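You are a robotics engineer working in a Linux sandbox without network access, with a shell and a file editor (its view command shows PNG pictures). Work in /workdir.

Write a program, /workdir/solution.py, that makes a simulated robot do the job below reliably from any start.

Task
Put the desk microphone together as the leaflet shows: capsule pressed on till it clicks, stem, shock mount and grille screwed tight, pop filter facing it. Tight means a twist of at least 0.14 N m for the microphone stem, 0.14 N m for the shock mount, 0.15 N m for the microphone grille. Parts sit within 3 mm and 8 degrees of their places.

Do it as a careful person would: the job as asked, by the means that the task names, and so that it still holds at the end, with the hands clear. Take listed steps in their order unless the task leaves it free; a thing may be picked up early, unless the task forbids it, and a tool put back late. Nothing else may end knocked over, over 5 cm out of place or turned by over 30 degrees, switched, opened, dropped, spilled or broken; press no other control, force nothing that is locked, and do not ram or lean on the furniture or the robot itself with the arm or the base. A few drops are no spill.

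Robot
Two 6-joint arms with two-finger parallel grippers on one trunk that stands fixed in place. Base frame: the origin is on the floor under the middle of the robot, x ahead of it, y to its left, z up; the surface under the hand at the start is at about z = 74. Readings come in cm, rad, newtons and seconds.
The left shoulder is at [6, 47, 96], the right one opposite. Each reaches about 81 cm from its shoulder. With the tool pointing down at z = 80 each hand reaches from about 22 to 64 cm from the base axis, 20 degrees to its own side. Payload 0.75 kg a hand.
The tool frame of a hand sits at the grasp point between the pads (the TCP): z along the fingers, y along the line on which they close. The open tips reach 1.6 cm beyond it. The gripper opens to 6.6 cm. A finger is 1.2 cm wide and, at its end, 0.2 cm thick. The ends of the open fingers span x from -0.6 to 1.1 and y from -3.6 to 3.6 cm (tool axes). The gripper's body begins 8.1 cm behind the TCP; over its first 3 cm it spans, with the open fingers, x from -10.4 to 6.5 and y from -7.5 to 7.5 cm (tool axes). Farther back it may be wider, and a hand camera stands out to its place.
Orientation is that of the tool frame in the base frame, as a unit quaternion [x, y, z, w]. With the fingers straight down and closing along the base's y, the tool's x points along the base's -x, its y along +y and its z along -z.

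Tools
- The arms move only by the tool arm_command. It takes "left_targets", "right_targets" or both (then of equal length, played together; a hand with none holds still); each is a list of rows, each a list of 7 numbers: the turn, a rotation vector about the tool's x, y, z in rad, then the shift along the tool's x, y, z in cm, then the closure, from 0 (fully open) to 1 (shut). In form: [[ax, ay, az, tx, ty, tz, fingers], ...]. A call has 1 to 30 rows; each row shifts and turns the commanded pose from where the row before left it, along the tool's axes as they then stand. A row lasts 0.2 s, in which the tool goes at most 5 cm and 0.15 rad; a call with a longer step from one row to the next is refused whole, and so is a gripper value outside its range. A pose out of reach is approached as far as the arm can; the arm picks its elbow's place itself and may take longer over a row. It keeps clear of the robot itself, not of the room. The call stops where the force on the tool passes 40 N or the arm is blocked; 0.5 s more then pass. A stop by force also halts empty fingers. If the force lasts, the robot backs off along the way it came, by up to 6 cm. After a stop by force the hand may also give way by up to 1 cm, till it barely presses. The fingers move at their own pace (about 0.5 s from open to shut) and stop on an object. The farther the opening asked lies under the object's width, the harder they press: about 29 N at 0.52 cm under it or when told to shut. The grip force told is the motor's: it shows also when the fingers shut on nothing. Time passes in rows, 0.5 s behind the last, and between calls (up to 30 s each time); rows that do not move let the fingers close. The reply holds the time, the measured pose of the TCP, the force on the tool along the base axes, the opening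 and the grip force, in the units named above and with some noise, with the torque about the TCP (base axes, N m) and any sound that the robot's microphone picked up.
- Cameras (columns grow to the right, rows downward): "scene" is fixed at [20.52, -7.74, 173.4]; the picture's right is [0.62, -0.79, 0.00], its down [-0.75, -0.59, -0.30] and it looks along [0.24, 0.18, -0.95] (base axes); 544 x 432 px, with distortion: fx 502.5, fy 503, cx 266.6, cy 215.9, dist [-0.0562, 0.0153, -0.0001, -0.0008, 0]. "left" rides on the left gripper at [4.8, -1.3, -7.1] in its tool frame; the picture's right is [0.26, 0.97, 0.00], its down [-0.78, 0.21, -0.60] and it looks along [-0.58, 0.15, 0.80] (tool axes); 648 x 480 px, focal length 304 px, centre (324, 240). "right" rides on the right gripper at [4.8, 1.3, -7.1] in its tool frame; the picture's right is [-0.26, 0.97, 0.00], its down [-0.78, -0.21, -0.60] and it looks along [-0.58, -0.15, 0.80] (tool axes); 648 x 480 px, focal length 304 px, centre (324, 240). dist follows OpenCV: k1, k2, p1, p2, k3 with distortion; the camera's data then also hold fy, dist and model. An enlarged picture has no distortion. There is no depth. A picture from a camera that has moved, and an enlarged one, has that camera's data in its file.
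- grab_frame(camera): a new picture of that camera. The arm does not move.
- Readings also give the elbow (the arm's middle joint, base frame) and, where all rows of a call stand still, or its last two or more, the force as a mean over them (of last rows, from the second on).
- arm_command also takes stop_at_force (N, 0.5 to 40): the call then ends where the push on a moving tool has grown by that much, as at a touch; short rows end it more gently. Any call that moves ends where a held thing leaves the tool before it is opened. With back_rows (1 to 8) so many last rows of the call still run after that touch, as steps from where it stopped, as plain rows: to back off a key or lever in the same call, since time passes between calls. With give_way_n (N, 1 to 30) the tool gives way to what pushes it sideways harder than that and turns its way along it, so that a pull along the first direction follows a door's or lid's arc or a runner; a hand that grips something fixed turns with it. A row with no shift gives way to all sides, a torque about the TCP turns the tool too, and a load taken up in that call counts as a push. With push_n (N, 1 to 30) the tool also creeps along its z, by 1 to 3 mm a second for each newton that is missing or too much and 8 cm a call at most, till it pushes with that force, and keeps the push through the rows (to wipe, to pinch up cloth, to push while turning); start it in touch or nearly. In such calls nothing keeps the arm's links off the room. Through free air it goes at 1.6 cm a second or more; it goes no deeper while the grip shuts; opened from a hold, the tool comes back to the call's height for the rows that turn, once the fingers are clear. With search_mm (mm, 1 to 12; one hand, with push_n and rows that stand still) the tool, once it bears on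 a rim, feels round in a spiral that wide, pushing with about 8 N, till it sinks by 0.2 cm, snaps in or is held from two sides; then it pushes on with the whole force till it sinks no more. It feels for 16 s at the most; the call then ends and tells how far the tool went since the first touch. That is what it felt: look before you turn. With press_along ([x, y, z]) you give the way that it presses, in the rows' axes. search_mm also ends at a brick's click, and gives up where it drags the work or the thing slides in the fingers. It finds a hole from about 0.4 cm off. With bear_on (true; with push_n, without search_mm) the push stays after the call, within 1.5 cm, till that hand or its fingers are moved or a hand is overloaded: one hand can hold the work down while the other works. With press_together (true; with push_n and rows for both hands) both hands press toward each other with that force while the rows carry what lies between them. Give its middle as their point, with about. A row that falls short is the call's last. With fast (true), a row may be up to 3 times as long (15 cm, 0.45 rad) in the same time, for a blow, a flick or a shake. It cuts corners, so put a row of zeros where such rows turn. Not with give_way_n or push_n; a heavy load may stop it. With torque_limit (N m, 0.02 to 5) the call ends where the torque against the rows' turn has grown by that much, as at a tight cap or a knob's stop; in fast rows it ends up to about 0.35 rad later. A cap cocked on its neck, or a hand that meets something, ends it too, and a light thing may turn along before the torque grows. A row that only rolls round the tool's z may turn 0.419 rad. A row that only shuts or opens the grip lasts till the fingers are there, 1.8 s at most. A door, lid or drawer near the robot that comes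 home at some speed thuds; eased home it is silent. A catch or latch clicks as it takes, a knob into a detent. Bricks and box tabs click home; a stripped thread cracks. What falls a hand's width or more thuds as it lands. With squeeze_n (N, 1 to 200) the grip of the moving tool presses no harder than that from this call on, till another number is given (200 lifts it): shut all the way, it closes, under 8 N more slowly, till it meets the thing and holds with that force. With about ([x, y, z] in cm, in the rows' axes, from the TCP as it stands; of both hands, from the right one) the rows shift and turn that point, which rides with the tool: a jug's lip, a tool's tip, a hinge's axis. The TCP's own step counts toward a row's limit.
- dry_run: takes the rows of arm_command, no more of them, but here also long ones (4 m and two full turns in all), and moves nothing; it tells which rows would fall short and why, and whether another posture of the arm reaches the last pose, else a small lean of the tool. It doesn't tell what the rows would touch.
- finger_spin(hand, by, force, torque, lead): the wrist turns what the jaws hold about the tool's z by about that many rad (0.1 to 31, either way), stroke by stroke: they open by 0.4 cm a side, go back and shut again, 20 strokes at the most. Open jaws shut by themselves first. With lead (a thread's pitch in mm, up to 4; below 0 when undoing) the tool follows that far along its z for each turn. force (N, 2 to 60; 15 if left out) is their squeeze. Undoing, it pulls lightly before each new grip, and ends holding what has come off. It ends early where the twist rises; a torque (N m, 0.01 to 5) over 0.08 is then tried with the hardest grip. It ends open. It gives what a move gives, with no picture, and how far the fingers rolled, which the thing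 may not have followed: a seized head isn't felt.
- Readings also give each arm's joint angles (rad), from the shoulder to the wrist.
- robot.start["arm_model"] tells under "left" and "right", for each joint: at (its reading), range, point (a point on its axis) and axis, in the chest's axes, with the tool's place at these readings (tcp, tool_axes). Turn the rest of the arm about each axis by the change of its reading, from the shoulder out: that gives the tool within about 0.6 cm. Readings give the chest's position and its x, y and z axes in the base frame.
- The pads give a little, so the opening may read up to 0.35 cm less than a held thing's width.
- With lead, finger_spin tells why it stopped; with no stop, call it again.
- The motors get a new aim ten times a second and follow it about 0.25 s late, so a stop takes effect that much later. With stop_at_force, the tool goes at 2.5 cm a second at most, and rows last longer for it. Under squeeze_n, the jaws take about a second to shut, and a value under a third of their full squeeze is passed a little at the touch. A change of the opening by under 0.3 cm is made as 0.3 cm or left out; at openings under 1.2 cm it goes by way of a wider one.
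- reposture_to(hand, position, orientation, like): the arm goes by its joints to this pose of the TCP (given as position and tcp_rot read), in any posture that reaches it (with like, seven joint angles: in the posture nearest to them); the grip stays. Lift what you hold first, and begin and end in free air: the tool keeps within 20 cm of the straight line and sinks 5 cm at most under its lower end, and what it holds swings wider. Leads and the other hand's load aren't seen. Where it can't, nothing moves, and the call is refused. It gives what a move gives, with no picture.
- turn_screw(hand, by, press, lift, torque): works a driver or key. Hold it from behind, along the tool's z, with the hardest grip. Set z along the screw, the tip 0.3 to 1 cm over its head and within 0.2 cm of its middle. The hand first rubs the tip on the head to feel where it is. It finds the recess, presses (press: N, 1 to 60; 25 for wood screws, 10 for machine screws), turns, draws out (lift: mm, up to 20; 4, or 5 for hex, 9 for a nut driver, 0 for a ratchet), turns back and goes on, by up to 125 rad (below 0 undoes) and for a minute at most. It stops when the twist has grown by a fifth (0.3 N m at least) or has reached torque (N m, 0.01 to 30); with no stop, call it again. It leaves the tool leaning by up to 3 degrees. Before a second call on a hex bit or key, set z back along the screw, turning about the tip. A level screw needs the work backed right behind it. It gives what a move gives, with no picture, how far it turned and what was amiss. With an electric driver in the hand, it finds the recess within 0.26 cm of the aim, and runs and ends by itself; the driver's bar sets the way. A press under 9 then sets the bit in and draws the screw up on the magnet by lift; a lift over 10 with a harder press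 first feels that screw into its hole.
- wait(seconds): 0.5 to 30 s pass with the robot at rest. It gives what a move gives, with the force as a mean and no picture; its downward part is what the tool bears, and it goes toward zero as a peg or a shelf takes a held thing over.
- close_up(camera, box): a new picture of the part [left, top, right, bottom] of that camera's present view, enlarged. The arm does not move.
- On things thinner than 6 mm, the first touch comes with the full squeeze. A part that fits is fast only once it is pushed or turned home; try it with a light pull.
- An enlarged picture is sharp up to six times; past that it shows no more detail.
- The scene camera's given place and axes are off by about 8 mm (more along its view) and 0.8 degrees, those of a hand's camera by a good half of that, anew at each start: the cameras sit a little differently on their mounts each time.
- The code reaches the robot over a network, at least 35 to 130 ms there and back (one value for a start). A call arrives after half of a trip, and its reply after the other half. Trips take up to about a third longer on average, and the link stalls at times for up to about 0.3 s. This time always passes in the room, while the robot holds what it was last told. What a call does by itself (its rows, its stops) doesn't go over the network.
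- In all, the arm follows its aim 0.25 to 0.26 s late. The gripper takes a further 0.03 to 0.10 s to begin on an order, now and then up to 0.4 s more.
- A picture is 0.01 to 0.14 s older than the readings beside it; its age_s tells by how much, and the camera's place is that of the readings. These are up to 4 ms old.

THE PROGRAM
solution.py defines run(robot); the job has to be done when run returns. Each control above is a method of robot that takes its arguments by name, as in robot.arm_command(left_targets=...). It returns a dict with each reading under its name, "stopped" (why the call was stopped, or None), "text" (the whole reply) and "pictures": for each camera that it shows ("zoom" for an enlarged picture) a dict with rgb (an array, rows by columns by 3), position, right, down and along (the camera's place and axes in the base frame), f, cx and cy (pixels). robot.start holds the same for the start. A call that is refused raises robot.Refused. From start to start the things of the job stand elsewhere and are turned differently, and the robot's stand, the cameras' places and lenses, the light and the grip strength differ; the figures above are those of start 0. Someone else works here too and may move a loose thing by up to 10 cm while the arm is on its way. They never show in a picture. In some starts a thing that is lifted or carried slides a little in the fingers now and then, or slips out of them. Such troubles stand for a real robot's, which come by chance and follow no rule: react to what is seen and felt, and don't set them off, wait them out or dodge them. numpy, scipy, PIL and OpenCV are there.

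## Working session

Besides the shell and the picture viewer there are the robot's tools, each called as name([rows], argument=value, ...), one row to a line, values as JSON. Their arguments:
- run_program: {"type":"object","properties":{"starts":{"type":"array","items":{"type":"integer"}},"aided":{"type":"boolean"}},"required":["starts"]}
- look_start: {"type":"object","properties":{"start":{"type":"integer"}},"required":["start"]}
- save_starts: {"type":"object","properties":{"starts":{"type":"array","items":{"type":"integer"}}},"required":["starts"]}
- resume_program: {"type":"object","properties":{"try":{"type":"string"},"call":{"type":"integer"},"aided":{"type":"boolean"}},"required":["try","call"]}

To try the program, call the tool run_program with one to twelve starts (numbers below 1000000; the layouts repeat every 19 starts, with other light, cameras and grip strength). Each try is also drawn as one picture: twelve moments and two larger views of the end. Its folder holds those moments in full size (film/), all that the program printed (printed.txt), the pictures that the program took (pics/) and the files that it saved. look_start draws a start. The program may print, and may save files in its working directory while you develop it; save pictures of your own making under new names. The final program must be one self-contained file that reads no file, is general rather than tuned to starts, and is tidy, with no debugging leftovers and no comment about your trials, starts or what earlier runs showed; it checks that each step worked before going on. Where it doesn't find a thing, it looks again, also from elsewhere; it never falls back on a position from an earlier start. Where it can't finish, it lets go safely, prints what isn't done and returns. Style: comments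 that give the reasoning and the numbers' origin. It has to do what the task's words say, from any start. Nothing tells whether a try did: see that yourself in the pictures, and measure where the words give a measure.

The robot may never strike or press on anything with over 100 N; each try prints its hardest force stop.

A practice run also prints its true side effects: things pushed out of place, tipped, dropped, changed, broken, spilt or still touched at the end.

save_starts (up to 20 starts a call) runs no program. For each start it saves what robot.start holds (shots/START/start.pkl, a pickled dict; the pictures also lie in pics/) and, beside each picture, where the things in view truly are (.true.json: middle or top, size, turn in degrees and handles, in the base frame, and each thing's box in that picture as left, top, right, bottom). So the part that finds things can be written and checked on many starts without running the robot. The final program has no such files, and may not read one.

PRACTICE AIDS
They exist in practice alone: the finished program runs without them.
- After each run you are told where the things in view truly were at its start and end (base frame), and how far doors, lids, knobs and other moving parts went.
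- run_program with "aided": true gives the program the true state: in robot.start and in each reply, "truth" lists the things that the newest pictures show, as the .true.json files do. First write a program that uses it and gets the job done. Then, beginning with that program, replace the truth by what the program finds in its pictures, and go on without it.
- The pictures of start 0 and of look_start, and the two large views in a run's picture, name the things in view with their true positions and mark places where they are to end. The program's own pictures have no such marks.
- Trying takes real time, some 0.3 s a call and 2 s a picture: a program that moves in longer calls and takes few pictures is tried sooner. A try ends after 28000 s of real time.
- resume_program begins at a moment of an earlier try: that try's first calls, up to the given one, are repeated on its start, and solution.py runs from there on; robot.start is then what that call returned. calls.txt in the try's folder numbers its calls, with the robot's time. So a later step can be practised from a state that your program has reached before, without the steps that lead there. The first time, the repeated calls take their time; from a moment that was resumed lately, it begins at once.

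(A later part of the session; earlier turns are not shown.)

```bash
cd /workdir; ls; wc -l src/*; cat mk.sh; cat src/a_head.py src/b_shapes.py
```

```text
dev
last.sh
lg.sh
mk.sh
mont.py
pics
runs
shots
solution.py
src
start0
sub.py
sum.sh
tmp
   102 src/a_head.py
   186 src/b_shapes.py
   320 src/c_vision.py
   297 src/d_arm.py
   262 src/e_cell.py
   310 src/f_plan.py
   157 src/g_hand.py
    92 src/gather.py
   260 src/h_join.py
   196 src/i_job.py
  2182 total
#!/bin/bash
# mk.sh [final | RUN CALL [extra.py]]
cd /workdir; cat src/[a-i]_*.py > solution.py
if [ "$1" != final ]; then cat dev/wrap.py >> solution.py
  if [ -n "$1" ]; then echo "RESUME=('$1',$2,True)" >> solution.py; [ -n "$3" ] && cat $3 >> solution.py; else echo "RESUME=None" >> solution.py; fi
fi
python3 -c "import solution" ; rm -f log.txt
"""Put the desk microphone together, in the leaflet's order.

The scene camera finds the parts. Each arm then calibrates itself on pictures of the base, because its
readings are off by degrees and the joints take a part from about 0.15 cm only. The base is slid to where
the right hand can stand upright over it. Each part is then fetched, measured in the fingers, felt onto
its seat, screwed or pressed home, and looked at again.

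Units: cm, rad, N. A pose is a 4 x 4 matrix in the base frame.
"""
import collections
import contextlib
import copy
import itertools
import math

import cv2
import numpy as np
from scipy.ndimage import binary_erosion, distance_transform_edt
from scipy.optimize import least_squares
from scipy.spatial import ConvexHull, KDTree
from scipy.spatial.transform import Rotation

TABLE = 74.0
X, Y, UP = np.eye(3)
DEG = np.pi / 180


class Trouble(Exception):
    """A step did not go as planned; the caller looks again and retries."""


class Missed(Trouble):
    """The fingers have not got hold of a part that was seen."""


class Askew(Trouble):
    """A part sits badly on its seat or in the fingers; it is known where it is, and can be taken anew."""


# ---------------------------------------------------------------- poses

def shift(vector):
    T = np.eye(4)
    T[:3, 3] = vector
    return T


def turn(vector):
    T = np.eye(4)
    T[:3, :3] = cv2.Rodrigues(np.asarray(vector, float))[0]
    return T


def inverse(T):
    return np.linalg.inv(T)


def apply(T, points):
    return np.asarray(points, float) @ T[:3, :3].T + T[:3, 3]


def placed(T, position):
    """The orientation of T at another position."""
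    return shift(position - T[:3, 3]) @ T


def difference(A, B):
    """Turn (about A's origin) and shift that take pose A to pose B, in base axes."""
    return np.r_[Rotation.from_matrix(B[:3, :3] @ A[:3, :3].T).as_rotvec(), B[:3, 3] - A[:3, 3]]


def nudged(T, change):
    """The reverse of difference."""
    return placed(turn(change[:3]) @ T, T[:3, 3] + change[3:])


def aligning(a, b):
    """The least turn that takes direction a to direction b."""
    axis = np.cross(a, b)
    return turn(axis / (norm(axis) + 1e-12) * np.arctan2(norm(axis), a @ b))


def norm(vectors):
    return np.sqrt(np.einsum("...i,...i", vectors, vectors))


def bearing(vector):
    return np.arctan2(vector[..., 1], vector[..., 0])


def wrapped(angle, period=2 * np.pi):
    return (angle + period / 2) % period - period / 2


def hand_pose(heading, lean=0.0):
    """Fingers down with the tool's -x along heading, then leaning toward it (which lowers the camera)."""
    return turn(UP * heading) @ turn(Y * (np.pi - lean))


def grid(xs, ys):
    return np.stack(np.meshgrid(xs, ys, [0.0], indexing="ij"), -1).reshape(-1, 3)


# ---------------------------------------------------------------- shapes

INSET = 0.02  # solids are shrunk by this much so as not to hide their own edges


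class Solid:
    """A convex piece of a thing, with what is needed to draw its edges and to hide others."""

    def __init__(self, corners, paint=None):
        self.corners, self.paint = np.asarray(corners, float), paint
        self.centre = self.corners.mean(0)
        self.radius = norm(self.corners - self.centre).max()
        hull = ConvexHull(self.corners)
        planes = hull.equations
        self.planes = np.unique(planes.round(5), axis=0)
        face, side = np.nonzero(hull.neighbors > np.arange(len(planes))[:, None])
        faces = planes[np.c_[face, hull.neighbors[face, side]]]
        ends = hull.simplices[face[:, None], (side[:, None] + [1, 2]) % 3]
        bend = (faces[:, 0, :3] * faces[:, 1, :3]).sum(1)
        real = bend < 0.99999
        self.edges, self.faces = self.corners[ends[real]], faces[real]
        self.sharp = bend[real] < 0.8  # flatter bends are facets of a round face and don't show

    def moved(self, T):
        return Solid(apply(T, self.corners), self.paint)

    def distance(self, points):
        """How far outside the points lie, at the least."""
        return (np.inner(self.planes[:, :3], points).T + self.planes[:, 3]).T.max(0)

    def skin(self):
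        """Points all over the surface, at most 1 cm apart."""
        ticks = [np.linspace(a, b, int(b - a) + 2) for a, b in zip(self.corners.min(0), self.corners.max(0))]
        points = np.array(list(itertools.product(*ticks)))
        points = np.r_[self.corners, points[abs(self.distance(points) + 0.45) < 0.5]]
        return points[np.unique((points / 0.7).round(), axis=0, return_index=True)[1]]

    def depth(self, eye, rays, inset=0.0):
        """At what multiple of its length each ray from eye enters the solid, shrunk by inset (inf if it misses)."""
        normals = self.planes[:, :3]
        slopes = rays @ normals.T + 1e-12
        crossings = -(normals @ eye + self.planes[:, 3] + inset) / slopes
        enters = np.where(slopes < 0, crossings, 0).max(1)
        return np.where(enters < np.where(slopes > 0, crossings, np.inf).min(1), enters, np.inf)


def lathe(profile, y=0.0):
    angles = np.arange(32) * np.pi / 16
    return Solid([(r * np.cos(a), y + r * np.sin(a), z) for r, z in profile for a in angles])


def rod(radius, low, high, y=0.0):
    return lathe([(radius, low), (radius, high)], y)


def patch(radius, height):
    """A round hole or marking on a flat end."""
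    return rod(radius, height, height + 0.005)


def dome(radius, low, high):
    return [(0.3 + (radius - 0.3) * np.cos(a), low + (high - low) * np.sin(a)) for a in np.linspace(0, np.pi / 2, 7)]


def slab(half_x, half_y, levels, radius=0.0, y=0.0):
    """A block with upright edges rounded to radius; each level is (inset, height)."""
    return Solid([(sx * (half_x - radius - inset + radius * np.cos(a)),
                   y + sy * (half_y - radius - inset + radius * np.sin(a)), z)
                  for inset, z in levels for a in np.linspace(0, np.pi / 2, 7) for sx in (-1, 1) for sy in (-1, 1)])


def square_peg(low, high, y=0.0):
    return slab(0.4, 0.4, [(0, low), (0, high - 0.2), (0.1, high)], y=y)


def disc(radius, half):
    angles = np.arange(48) * np.pi / 24
    return Solid([(radius * np.cos(a), y, 6 + radius * np.sin(a)) for a in angles for y in (-half, half)])


def outline(solids, eye, spacing):
    """Points along the edges that show from eye, and the edges' directions there."""
    points, directions = [], []
    for solid in solids:
        front = solid.faces[..., :3] @ eye + solid.faces[..., 3] > 0
        edges = solid.edges[(front[:, 0] != front[:, 1]) | (solid.sharp & front.all(1))]
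        spans = edges[:, 1] - edges[:, 0]
        run = np.r_[0, np.cumsum(norm(spans))]
        at = np.arange(spacing / 2, run[-1], spacing)
        k = np.searchsorted(run, at) - 1
        directions.append(spans[k] / norm(spans[k])[:, None])
        points.append(edges[k, 0] + directions[-1] * (at - run[k])[:, None])
    points, directions = np.concatenate(points), np.concatenate(directions)
    seen = np.min([solid.depth(eye, points - eye, INSET) for solid in solids], 0) > 1
    return points[seen], directions[seen]


def depths(eye, rays, pieces, inset=0.0):
    """The depth along each ray of each of these solids, given with their poses."""
    found, directions = np.full((len(pieces), len(rays)), np.inf), rays / norm(rays)[:, None]
    for row, (solid, T) in zip(found, pieces):
        towards = apply(T, solid.centre) - eye
        close = towards @ towards - (directions @ towards) ** 2 < solid.radius ** 2
        if close.any():
            row[close] = solid.depth(apply(inverse(T), eye), rays[close] @ T[:3, :3], inset)
    return found


def painted(**groups):
    """The solids of all groups, each marked with its group's paint."""
    return [Solid(solid.corners, paint) for paint, solids in groups.items() for solid in solids]


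# All sizes were fitted to the edges in hand-camera pictures. A part's origin is the middle of its underside.
STUD = np.array([0, 1.65, 0])  # the microphone's axis on the base
PEG = np.array([0, -4.98, 0])  # the post's axis on the base
SHAPES = {
    "base": painted(grey=[slab(5.47, 7.13, [(0, 0.07), (0, 1.06), (0.04, 1.14), (0.12, 1.18)], 2.18),
                          lathe([(1.79, 1.18), (1.39, 2.03)], STUD[1])],
                    steel=[lathe([(0.33, 2.03), (0.33, 3.0), (0.26, 3.1)], STUD[1]), square_peg(1.18, 2.7, PEG[1])]),
    "stem": painted(steel=[rod(1.35, 0.03, 1.28), rod(0.91, 1.28, 3.65),
                           lathe([(0.35, 3.65), (0.35, 4.45), (0.28, 4.55)])], hole=[patch(0.36, 0.025)]),
    "mount": painted(black=[rod(1.5, 0.07, 1.45), rod(2.45, 1.45, 4.33), rod(2.88, 2.75, 3.2)],
                     hole=[patch(2.13, 4.33), patch(0.36, 0.065)]),
    "body": painted(champagne=[rod(2.1, 0.07, 5.49), rod(2.1, 5.92, 7.74)], black=[rod(2.1, 5.49, 5.92)],
                    steel=[lathe([(1.73, 7.74), (1.73, 8.18), (1.62, 8.38)])],
                    brass=[lathe([(0.27, 8.38), (0.27, 8.87), (0.19, 9.07)])]),
    "capsule": painted(brass=[lathe([(1.05, 0.07), (1.05, 1.54), (0.89, 1.83)])], black=[patch(0.75, 1.83)],
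                       hole=[patch(0.28, 0.065)]),
    "grille": painted(steel=[lathe([(2.1, 0.07)] + dome(2.1, 3.17, 4.46))], hole=[patch(1.76, 0.065)]),
    "foam": painted(blue=[lathe([(2.83, 0.07)] + dome(2.83, 3.86, 5.73)), patch(2.15, 0.065)]),
    "post": painted(black=[slab(0.88, 0.88, [(0, 0.04), (0, 2.13)]), rod(0.78, 9.81, 10.19)],
                    steel=[rod(0.58, 2.13, 9.81), square_peg(10.19, 11.67)]),
    "filter": painted(black=[slab(0.87, 0.87, [(0, 0.04), (0, 2.01)]), disc(3.97, 0.39), disc(3.48, 0.395)]),
    "board": painted(wood=[slab(8, 3, [(0, 0.07), (0, 1.08)])]),
}

# At first the post and the filter stand on the board's pegs; the three are looked for as one shape.
RACKED = {"board": np.eye(4), "post": shift([-5, 0, 1.25]), "filter": shift([3.5, 0, 1.25])}
SHAPES["rack"] = [solid.moved(T) for name, T in RACKED.items() for solid in SHAPES[name]]
CORNERS = {name: np.concatenate([solid.corners for solid in solids]) for name, solids in SHAPES.items()}
HEIGHT = {name: corners[:, 2].max() for name, corners in CORNERS.items()}
RADIUS = {name: norm(corners[:, :2]).max() for name, corners in CORNERS.items()}
SKIN = {name: np.concatenate([solid.skin() for solid in solids]) for name, solids in SHAPES.items()}
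ROUND = ("stem", "mount", "body", "capsule", "grille", "foam")
PLATES = SHAPES["base"][0], SHAPES["board"][0]  # a part may come to lie on these
CUPS = ("mount", "capsule", "grille", "foam")  # these can also stand on their heads

# Each paint's brightness, blueness and redness (logs of ratios to the table's) in many pictures: mean and spread.
TINTS = {"black": ((-1.1, 0.12, -0.03), (0.45, 0.28, 0.1)), "blue": ((-0.55, 1.1, -0.42), (0.35, 0.35, 0.17)),
         "brass": ((-0.55, -0.8, 0.13), (0.45, 0.45, 0.1)), "champagne": ((-0.3, -0.14, 0.03), (0.35, 0.17, 0.06)),
         "grey": ((-0.66, 0.39, -0.13), (0.25, 0.12, 0.05)), "hole": ((-1.8, 0.0, 0.0), (0.7, 0.8, 0.25)),
         "steel": ((-0.3, 0.2, -0.07), (0.4, 0.16, 0.06)), "wood": ((-0.4, -0.28, 0.13), (0.25, 0.12, 0.05))}

# One finger, from its pad outward (y), as four cross-sections from the tip to the gripper's body.
FINGER = np.array([[(x, y, z) for x in xs for y in (-0.08, back)] for xs, back, z in (
    ((0, 1.2), 0.2, 1.6), ((-0.55, 1.9), 0.9, -1.5), ((-1.0, 2.6), 2.0, -3.7), ((-1.8, 2.6), 2.4, -8))])
FINGERS = [(side, Solid(FINGER[k:k + 2].reshape(-1, 3) * [1, side, 1])) for side in (-1, 1) for k in range(3)]
# The lines that outline an open finger in its hand's pictures: the tip, the pad's far edge and the back.
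FINGER_LINES = np.array([[(0.2, 3.23, 1.56), (0.9, 3.23, 1.56)], [(0.05, 3.23, 1.4), (-0.4, 3.23, -1.05)],
                         [(1.21, 2.95, 1.4), (1.74, 3.84, -1.05)]])
# The gripper's rail, camera and motor block, from the robot's description and from pictures of it.
GRIPPER = [Solid(list(itertools.product(*spans))) for spans in (
    ((-2.8, 2.8), (-7.5, 7.5), (-11.5, -8.1)), ((2.8, 6.8), (-3, 3), (-12, -6.8)), ((-10.4, 2.8), (-3.5, 3.5), (-15, -10.2)))]
GRIPPER_SKIN = np.concatenate([np.linspace(*solid.edges.swapaxes(0, 1), 6).reshape(-1, 3) for solid in GRIPPER])


def finger_pieces(tool, gap):
    """The solids of a hand's fingers, each with its pose."""
    return [(solid, tool @ shift(Y * side * gap / 2)) for side, solid in FINGERS]


def middle(name, T):
    return apply(T, UP * HEIGHT[name] / 2)


def resting(name, spot, heading=0.0, tilt=0.0):
    """The part's pose on the table with its middle over spot, its axis tipped toward heading."""
    T = turn(UP * heading) @ turn(Y * tilt) @ turn(UP * np.pi / 2 * (name == "filter"))  # the filter falls on its face
    return shift(np.r_[spot[:2] - middle(name, T)[:2], TABLE + 0.07 - apply(T, CORNERS[name])[:, 2].min()]) @ T


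def levelled(name, T):
    """The pose of a standing part, set exactly upright on the table."""
    return shift(np.r_[middle(name, T)[:2], TABLE]) @ turn(UP * bearing(T[:, 0]))
```

```bash
cd /workdir; cat src/c_vision.py
```

```text
# ---------------------------------------------------------------- pictures

DESK = grid(np.arange(26, 66, 2), np.arange(-44, 30, 2)) + UP * TABLE  # mostly bare table


def camera_pose(data):
    T = shift(data["position"])
    T[:3, :3] = Rotation.from_matrix(np.c_[data["right"], data["down"], data["along"]]).as_matrix()
    return T


def dimness(colours):
    """A gain that lifts edges on dark parts to about the strength of those on bright ones."""
    return 8 / np.sqrt(colours.mean(-1) + 4)


def facings(normals):
    """Which of eight directions each edge faces."""
    return np.round(bearing(normals) * 8 / np.pi).astype(int) % 8


class Picture:
    """A pinhole picture, its camera's pose, and the solids (with their poses) known to be in the way."""

    def __init__(self, data, pose, blockers=()):
        self.pose, self.blockers = pose, list(blockers)
        self.focal, self.centre = data["f"], np.array([data["cx"], data["cy"]])
        self.size = np.array(data["rgb"].shape[1::-1])
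        self.smooth = cv2.GaussianBlur(data["rgb"].astype("f4"), (0, 0), 1.0)

        # The strength of the edges that face each of eight directions, capped so that all clear ones count alike.
        across, down = (cv2.Sobel(self.smooth, -1, *order) / 8 for order in ((1, 0), (0, 1)))
        gain = dimness(self.smooth)
        along = [norm(across * math.cos(k * np.pi / 8) + down * math.sin(k * np.pi / 8)) * gain for k in range(8)]
        levels = (np.clip((along[k] - 0.7 * along[k - 4] - 1) * 64, 0, 255).astype(np.uint8) for k in range(8))
        self.facing = np.array([cv2.dilate(level, None) for level in levels])

        # Each pixel's brightness, blueness and redness, as logs of ratios to the table's colour.
        logs, pixels = np.log(self.smooth + 4), self.project(DESK)
        seen = self.sees(DESK)
        table = np.median(self.lookup(logs, pixels[seen]) if seen.any() else logs.reshape(-1, 3), 0)
        self.tints = (logs - table) @ np.array([[1 / 3, -1, 1], [1 / 3, 0, -1], [1 / 3, 1, 0]], "f4")
        self.bare = (abs(self.tints - [-0.15, -0.02, 0]) < [0.5, 0.13, 0.065]).all(-1)  # the table, lit or shaded
        self.scenery = np.zeros_like(self.bare)  # what is known to show none of the parts

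    @property
    def eye(self):
        return self.pose[:3, 3]

    def project(self, points):
        local = (points - self.eye) @ self.pose[:3, :3]
        return self.focal * local[..., :2] / np.maximum(local[..., 2:], 0.1) + self.centre

    def ray(self, pixel):
        return np.insert((pixel - self.centre) / self.focal, 2, 1, -1) @ self.pose[:3, :3].T

    def onto(self, pixel, height):
        """The point at that height which the pixel shows (a far one if it looks upward)."""
        ray = self.ray(pixel)
        return self.eye + ray * (height - self.eye[2]) / min(ray[2], -1e-3)

    def scale(self, point):
        """Pixels per cm at that point."""
        return self.focal / norm(point - self.eye)

    def inside(self, pixels, border=3):
        return ((pixels > border) & (pixels < self.size - 1 - border)).all(-1)

    def lookup(self, image, pixels):
        pixels = np.clip(pixels + 0.5, 0, self.size - 1).astype(int)
        return image[pixels[..., 1], pixels[..., 0]]

    def sees(self, points):
        return self.inside(self.project(points)) & (depths(self.eye, points - self.eye, self.blockers, INSET) > 1).all(0)

    def behind(self, pieces):
        """The same picture, with these solids in the way too."""
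        other = copy.copy(self)
        other.blockers = self.blockers + pieces
        return other

    def shows(self, name, T):
        """Whether most of the part would be in view at that pose."""
        points = apply(T, SKIN[name][::len(SKIN[name]) // 20])
        return self.sees(points).mean() > 0.6

    def sample(self, name, T):
        """The tints at which each paint of the part would show at that pose, and the share of bare table round it."""
        corners, margin = self.project(apply(T, CORNERS[name])), 0.7 * self.scale(T[:3, 3])
        pixels = grid(*np.linspace(corners.min(0) - margin, corners.max(0) + margin, 36).T)[:, :2]
        pixels = pixels[self.inside(pixels)]
        found = depths(self.eye, self.ray(pixels), [(solid, T) for solid in SHAPES[name]] + self.blockers)
        missed, tints = found.min(0) == np.inf, collections.defaultdict(list)
        for k, solid in enumerate(SHAPES[name]):
            tints[solid.paint].extend(self.lookup(self.tints, pixels[(found.argmin(0) == k) & ~missed]))
        return tints, self.lookup(self.bare, pixels[missed]).sum() / max(1, missed.sum())

    def mask(self, pieces):
        """The pixels covered by these solids, each with its pose."""
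        mask = np.zeros(self.size[::-1], np.uint8)
        for solid, T in pieces:
            corners = apply(T, solid.corners)
            if ((corners - self.eye) @ self.pose[:3, 2]).max() > 1:
                cv2.fillConvexPoly(mask, cv2.convexHull(self.project(corners).round().astype("i4")), 1)
        return mask

    def outline(self, solids, T, spacing):
        """The visible edge points of a shape at pose T, their pixels and the edges' normals in the picture."""
        points, directions = outline(solids, apply(inverse(T), self.eye), spacing)
        points = apply(T, points)
        pixels = self.project(points)
        along = self.project(points + 0.01 * directions @ T[:3, :3].T) - pixels
        normals = along[:, ::-1] * [1, -1] / (norm(along)[:, None] + 1e-9)
        seen = np.flatnonzero(self.sees(points))
        cells = (pixels[seen] / (0.7 * spacing * self.scale(T[:3, 3]))).round() @ [1, 10000]
        seen = np.sort(seen[np.unique(cells, return_index=True)[1]])  # edges that fall on one another count once
        return points[seen], pixels[seen], normals[seen]

    def match(self, pixels, normals, radius):
        """The best mean strength of edges along an outline moved by up to radius (px), and that move."""
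        width = 2 * int(radius) + 1
        scores = sum(cv2.getRectSubPix(self.facing[way], (width, width), pixel, patchType=cv2.CV_32F)
                     for way, pixel in zip(facings(normals), pixels.round()))
        _, score, _, where = cv2.minMaxLoc(scores)
        return score / 255 / len(pixels), np.array(where) - width // 2

    def edges(self, pixels, normals, spread):
        """How far along each normal (px) the likeliest edge lies, and a weight from its strength."""
        reach = int(3 * spread) + 2
        steps = np.arange(-reach - 1, reach + 2)
        line = pixels[:, None] + normals[:, None] * steps[:, None]
        aside = (normals[:, ::-1] * [1, -1])[:, None]
        profile = sum(cv2.remap(self.smooth, (line + k * aside).astype("f4"), None, cv2.INTER_LINEAR,
                                borderMode=cv2.BORDER_REPLICATE) for k in (-1.5, 0, 1.5)) / 3
        slope = norm(profile[:, 2:] - profile[:, :-2]) / 2
        before, here, after = slope[:, :-2], slope[:, 1:-1], slope[:, 2:]
        strength = here * dimness(profile[:, 2:-2])
        peaks = (here >= after) & (here > before) & (strength > 1.5)  # the grain stays under 1.5
        merit = peaks * np.sqrt(strength) * np.exp(-0.5 * (steps[2:-2] / spread) ** 2)
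        best = np.arange(len(pixels)), merit.argmax(1)
        a, b, c = before[best], here[best], after[best]
        found = merit[best] > 0.3
        offsets = steps[2:-2][best[1]] + 0.5 * (a - c) / (a - 2 * b + c - 1e-9)
        return np.where(found, offsets, 0), found * np.minimum(strength[best] / 8, 1)


class Fit:
    """The pose near a guess at which a shape's edges lie best on those in one or more pictures.

    sigma tells how far the guess may be off: three turns about the axes of frame, then three shifts along them.
    The search begins at start, and looks for edges as far as reach (cm) at first. length is that of the visible
    outline, quality the share of it that ends on an edge, merit the same less a toll for straying from the guess,
    and information the inverse covariance that the pictures give.
    """

    def __init__(self, pictures, solids, guess, sigma, reach=0.4, frame=None, start=None):
        frame = shift(guess[:3, 3]) if frame is None else frame
        to_frame = np.kron(np.eye(2), frame[:3, :3].T)
        to_frame[3:, :3] = frame[:3, :3].T @ np.cross(np.eye(3), (frame - guess)[:3, 3]).T
        prior = to_frame.T @ np.diag(1 / np.square(sigma)) @ to_frame
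        scale = pictures[0].scale(guess[:3, 3])
        self.pose, self.information = guess if start is None else start, np.zeros((6, 6))
        self.quality = self.merit = self.length = 0.0
        close = max(1, 0.05 * scale)  # the shapes are good to about 0.05 cm
        for spread in np.geomspace(max(reach * scale, 2), 1.5 * close, 7):
            rows = []
            for picture in pictures:
                points, pixels, normals = picture.outline(solids, self.pose, 4 / scale)
                if len(points) < 10:
                    self.length = 0.0
                    return
                motions = [np.cross(axis, points - self.pose[:3, 3]) for axis in np.eye(3)] + list(np.eye(3))
                slopes = [((picture.project(points + 1e-3 * m) - pixels) * normals).sum(1) / 1e-3 for m in motions]
                rows.append((np.transpose(slopes), *picture.edges(pixels, normals, spread)))
            J, offsets, strengths = map(np.concatenate, zip(*rows))
            change, gone, self.length = np.zeros(6), difference(guess, self.pose), len(J) * 4 / scale
            for _ in range(4):
                misses = offsets - J @ change
                weights = strengths / (1 + (2 * misses / spread) ** 2) ** 2 / spread ** 2
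                self.information = J.T @ (J * weights[:, None])
                change = np.linalg.solve(self.information + prior, J.T @ (weights * offsets) - prior @ gone)
            self.pose = nudged(self.pose, change)
        self.quality = np.mean((abs(misses) < close) & (strengths > 0.2))
        self.merit = self.quality - 0.005 * gone @ prior @ gone


DRAWS = np.random.default_rng(0).normal(0, 1.2, (20000, 6))


def best_fit(pictures, solids, guess, sigma, frame=None):
    """A single fit may cling to a shadow, or to the wrong one of two close edges. So poses are drawn from all
    over the guess's range, and fits are begun at the 24 distinct ones whose outlines lie most on edges."""
    frame = shift(guess[:3, 3]) if frame is None else frame
    best = Fit(pictures, solids, guess, sigma, 0.2, frame)
    moves, scores = np.zeros((len(DRAWS), 4, 4)) + np.eye(4), -0.005 * np.square(DRAWS).sum(1)
    moves[:, :3] = np.dstack([Rotation.from_rotvec(DRAWS[:, :3] * sigma[:3]).as_matrix(), DRAWS[:, 3:] * sigma[3:]])
    for picture in pictures:
        points, _, normals = picture.outline(solids, guess, 3 / picture.scale(guess[:3, 3]))
        if len(points) < 20:
            return best
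        some = np.linspace(0, len(points) - 1, 100).astype(int)
        points, ways = apply(inverse(frame), points[some]), facings(normals[some])
        for poses, share in zip(np.split(frame @ moves, 20), np.split(scores, 20)):
            pixels = picture.project(np.c_[points, np.ones(100)] @ poses[:, :3].transpose(0, 2, 1))
            x, y = np.clip(pixels + 0.5, 0, picture.size - 1).astype(int).T
            share += picture.facing[ways[:, None], y, x].mean(0) / 255 / len(pictures)
    moves = moves[np.argsort(-scores)[:1000]]
    places = np.array([apply(M, points[::20]) for M in moves])
    for _ in range(24):
        if len(moves):
            fit = Fit(pictures, solids, guess, sigma, 0.12, frame, frame @ moves[0] @ inverse(frame) @ guess)
            best = max(best, fit, key=lambda fit: fit.merit)
            distinct = norm(places - places[0]).max(1) > 0.1 + 0.3 * min(sigma[3], 0.7)
            moves, places = moves[distinct], places[distinct]
    return best


def sighted(picture, solids, guess, span):
    """The guess, swung about the camera to where the shape's outline matches best within span (rad).

    This is for a camera whose aim is not yet known: its error moves and rolls the whole picture.
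    """
    _, pixels, normals = picture.outline(solids, guess, 6 / picture.scale(guess[:3, 3]))
    if len(pixels) < 20:
        return guess
    centre = pixels.mean(0)
    _, move, roll = max(((*picture.match((pixels - centre) @ about(2, roll)[:2, :2].T * size + centre, normals,
                                         span * picture.focal), roll)
                         for roll in np.linspace(-span / 2, span / 2, 2 * int(span / 0.06) + 1)
                         for size in np.linspace(0.94, 1.06, 7)), key=lambda match: match[0])
    ray = picture.ray(centre) / norm(picture.ray(centre))
    swing = aligning(ray, picture.ray(centre + move)) @ turn(ray * roll)
    return shift(picture.eye) @ swing @ shift(-picture.eye) @ guess


def best_match(picture, name, guess, radius):
    """How well the part's outline matches at best when shifted level by up to radius, and the pose there."""
    centre = middle(name, guess)
    _, pixels, normals = picture.outline(SHAPES[name], guess, HEIGHT[name] ** 0.5 / 5)
    if len(pixels) < 20:
        return 0, guess
    score, move = picture.match(pixels, normals, radius * picture.scale(centre))
    return score, shift(picture.onto(picture.project(centre) + move, centre[2]) - centre) @ guess


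def likeness(picture, name, fit):
    """The fit's quality, lowered where the colours are wrong or there is no table round it (as in the leaflet)."""
    tints, bare = picture.sample(name, fit.pose)
    right = total = 1e-9
    for paint, seen in tints.items():
        if seen:
            mean, spread = TINTS[paint]
            right += np.mean(norm(np.subtract(seen, mean) / spread) < 2.3) * len(seen) ** 0.5
            total += len(seen) ** 0.5
    return fit.quality * right / total * min(1, 0.5 + bare)


def refined(picture, name, guess, tilting=0.01):
    """The likeness and the fit of the part, from a close guess."""
    fit = Fit([picture], SHAPES[name], guess, [tilting, tilting, 0.15, 0.5, 0.5, 0.15 + 2 * tilting])
    return likeness(picture, name, fit), fit


def evidence(picture, name, fit):
    """Of two stances with like outlines, the true one explains more edges; chance gives a likeness of 0.2."""
    return (likeness(picture, name, fit) - 0.2) * fit.length


class Calibration:
    """Sightings of the base and of the fingers by the hand cameras, and the arms' errors that explain them."""

    # Expected sizes: the readings are "2 to 6 degrees" off, the cameras half a degree and half a cm.
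    SIGMA = np.r_[0.03, 0.012, 0.015, 0.05, 0.03, 0.05, [0.01] * 3, [0.5] * 3]

    def __init__(self, arms, guess):
        self.arms, self.guess, self.sightings, self.fingers = arms, guess, [], {}
        self.change = np.zeros(3)  # how the base is turned and shifted on the table, from the guess

    def base(self, change=None):
        return nudged(self.guess, np.r_[0, 0, self.change if change is None else change, 0])

    def add_base(self, arm, picture, fit):
        axes = np.kron(np.eye(2), picture.pose[:3, :3])
        # Play in the joints adds about 0.1 degree and 0.1 cm to what the picture leaves open.
        covariance = np.linalg.inv(axes.T @ fit.information @ axes) + np.diag([0.002 ** 2] * 3 + [0.1 ** 2] * 3)
        self.sightings.append((self.arms.index(arm), arm.q - arm.errors[:6], inverse(picture.pose) @ fit.pose,
                               np.linalg.inv(np.linalg.cholesky(covariance))))
        self.solve()

    def add_fingers(self, arm, pictures):
        """In the median of pictures from many poses only the fingers stay sharp."""
        picture = copy.copy(pictures[0])
        picture.smooth = np.median([p.smooth for p in pictures], 0)
        lines = np.r_[FINGER_LINES, FINGER_LINES * [1, -1, 1]]
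        points = np.linspace(lines[:, 0], lines[:, 1], 10)
        for spread in (8, 5, 3, 2):
            picture.pose = arm.on_mount(arm.errors)
            pixels = picture.project(points)
            along = np.gradient(pixels, axis=0).reshape(-1, 2)
            pixels, normals = pixels.reshape(-1, 2), along[:, ::-1] * [1, -1] / norm(along)[:, None]
            offsets, strengths = picture.edges(pixels, normals, spread)
            self.fingers[self.arms.index(arm)] = (picture, points.reshape(-1, 3), pixels + normals * offsets[:, None],
                                                  normals * strengths[:, None] / spread)
            self.solve()

    def solve(self):
        x = least_squares(self.misfit, np.r_[self.arms[0].errors, self.arms[1].errors, self.change],
                          loss="soft_l1", f_scale=2, x_scale="jac", ftol=1e-4).x
        self.arms[0].errors, self.arms[1].errors, self.change = x[:12], x[12:24], x[24:]

    def misfit(self, x):
        errors, base = x[:24].reshape(2, 12), self.base(x[24:])
        mounts = [arm.on_mount(own) for arm, own in zip(self.arms, errors)]
        misses = [weight @ difference(seen, inverse(self.arms[k].chain.tool(q + errors[k, :6]) @ mounts[k]) @ base)
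                  for k, q, seen, weight in self.sightings]
        for k, (picture, points, pixels, normals) in self.fingers.items():
            picture.pose = mounts[k]
            misses.append(((picture.project(points) - pixels) * normals).sum(1))
        return np.concatenate([*misses, (errors / self.SIGMA).ravel(), x[24:] / [0.03, 1.5, 1.5]])
```

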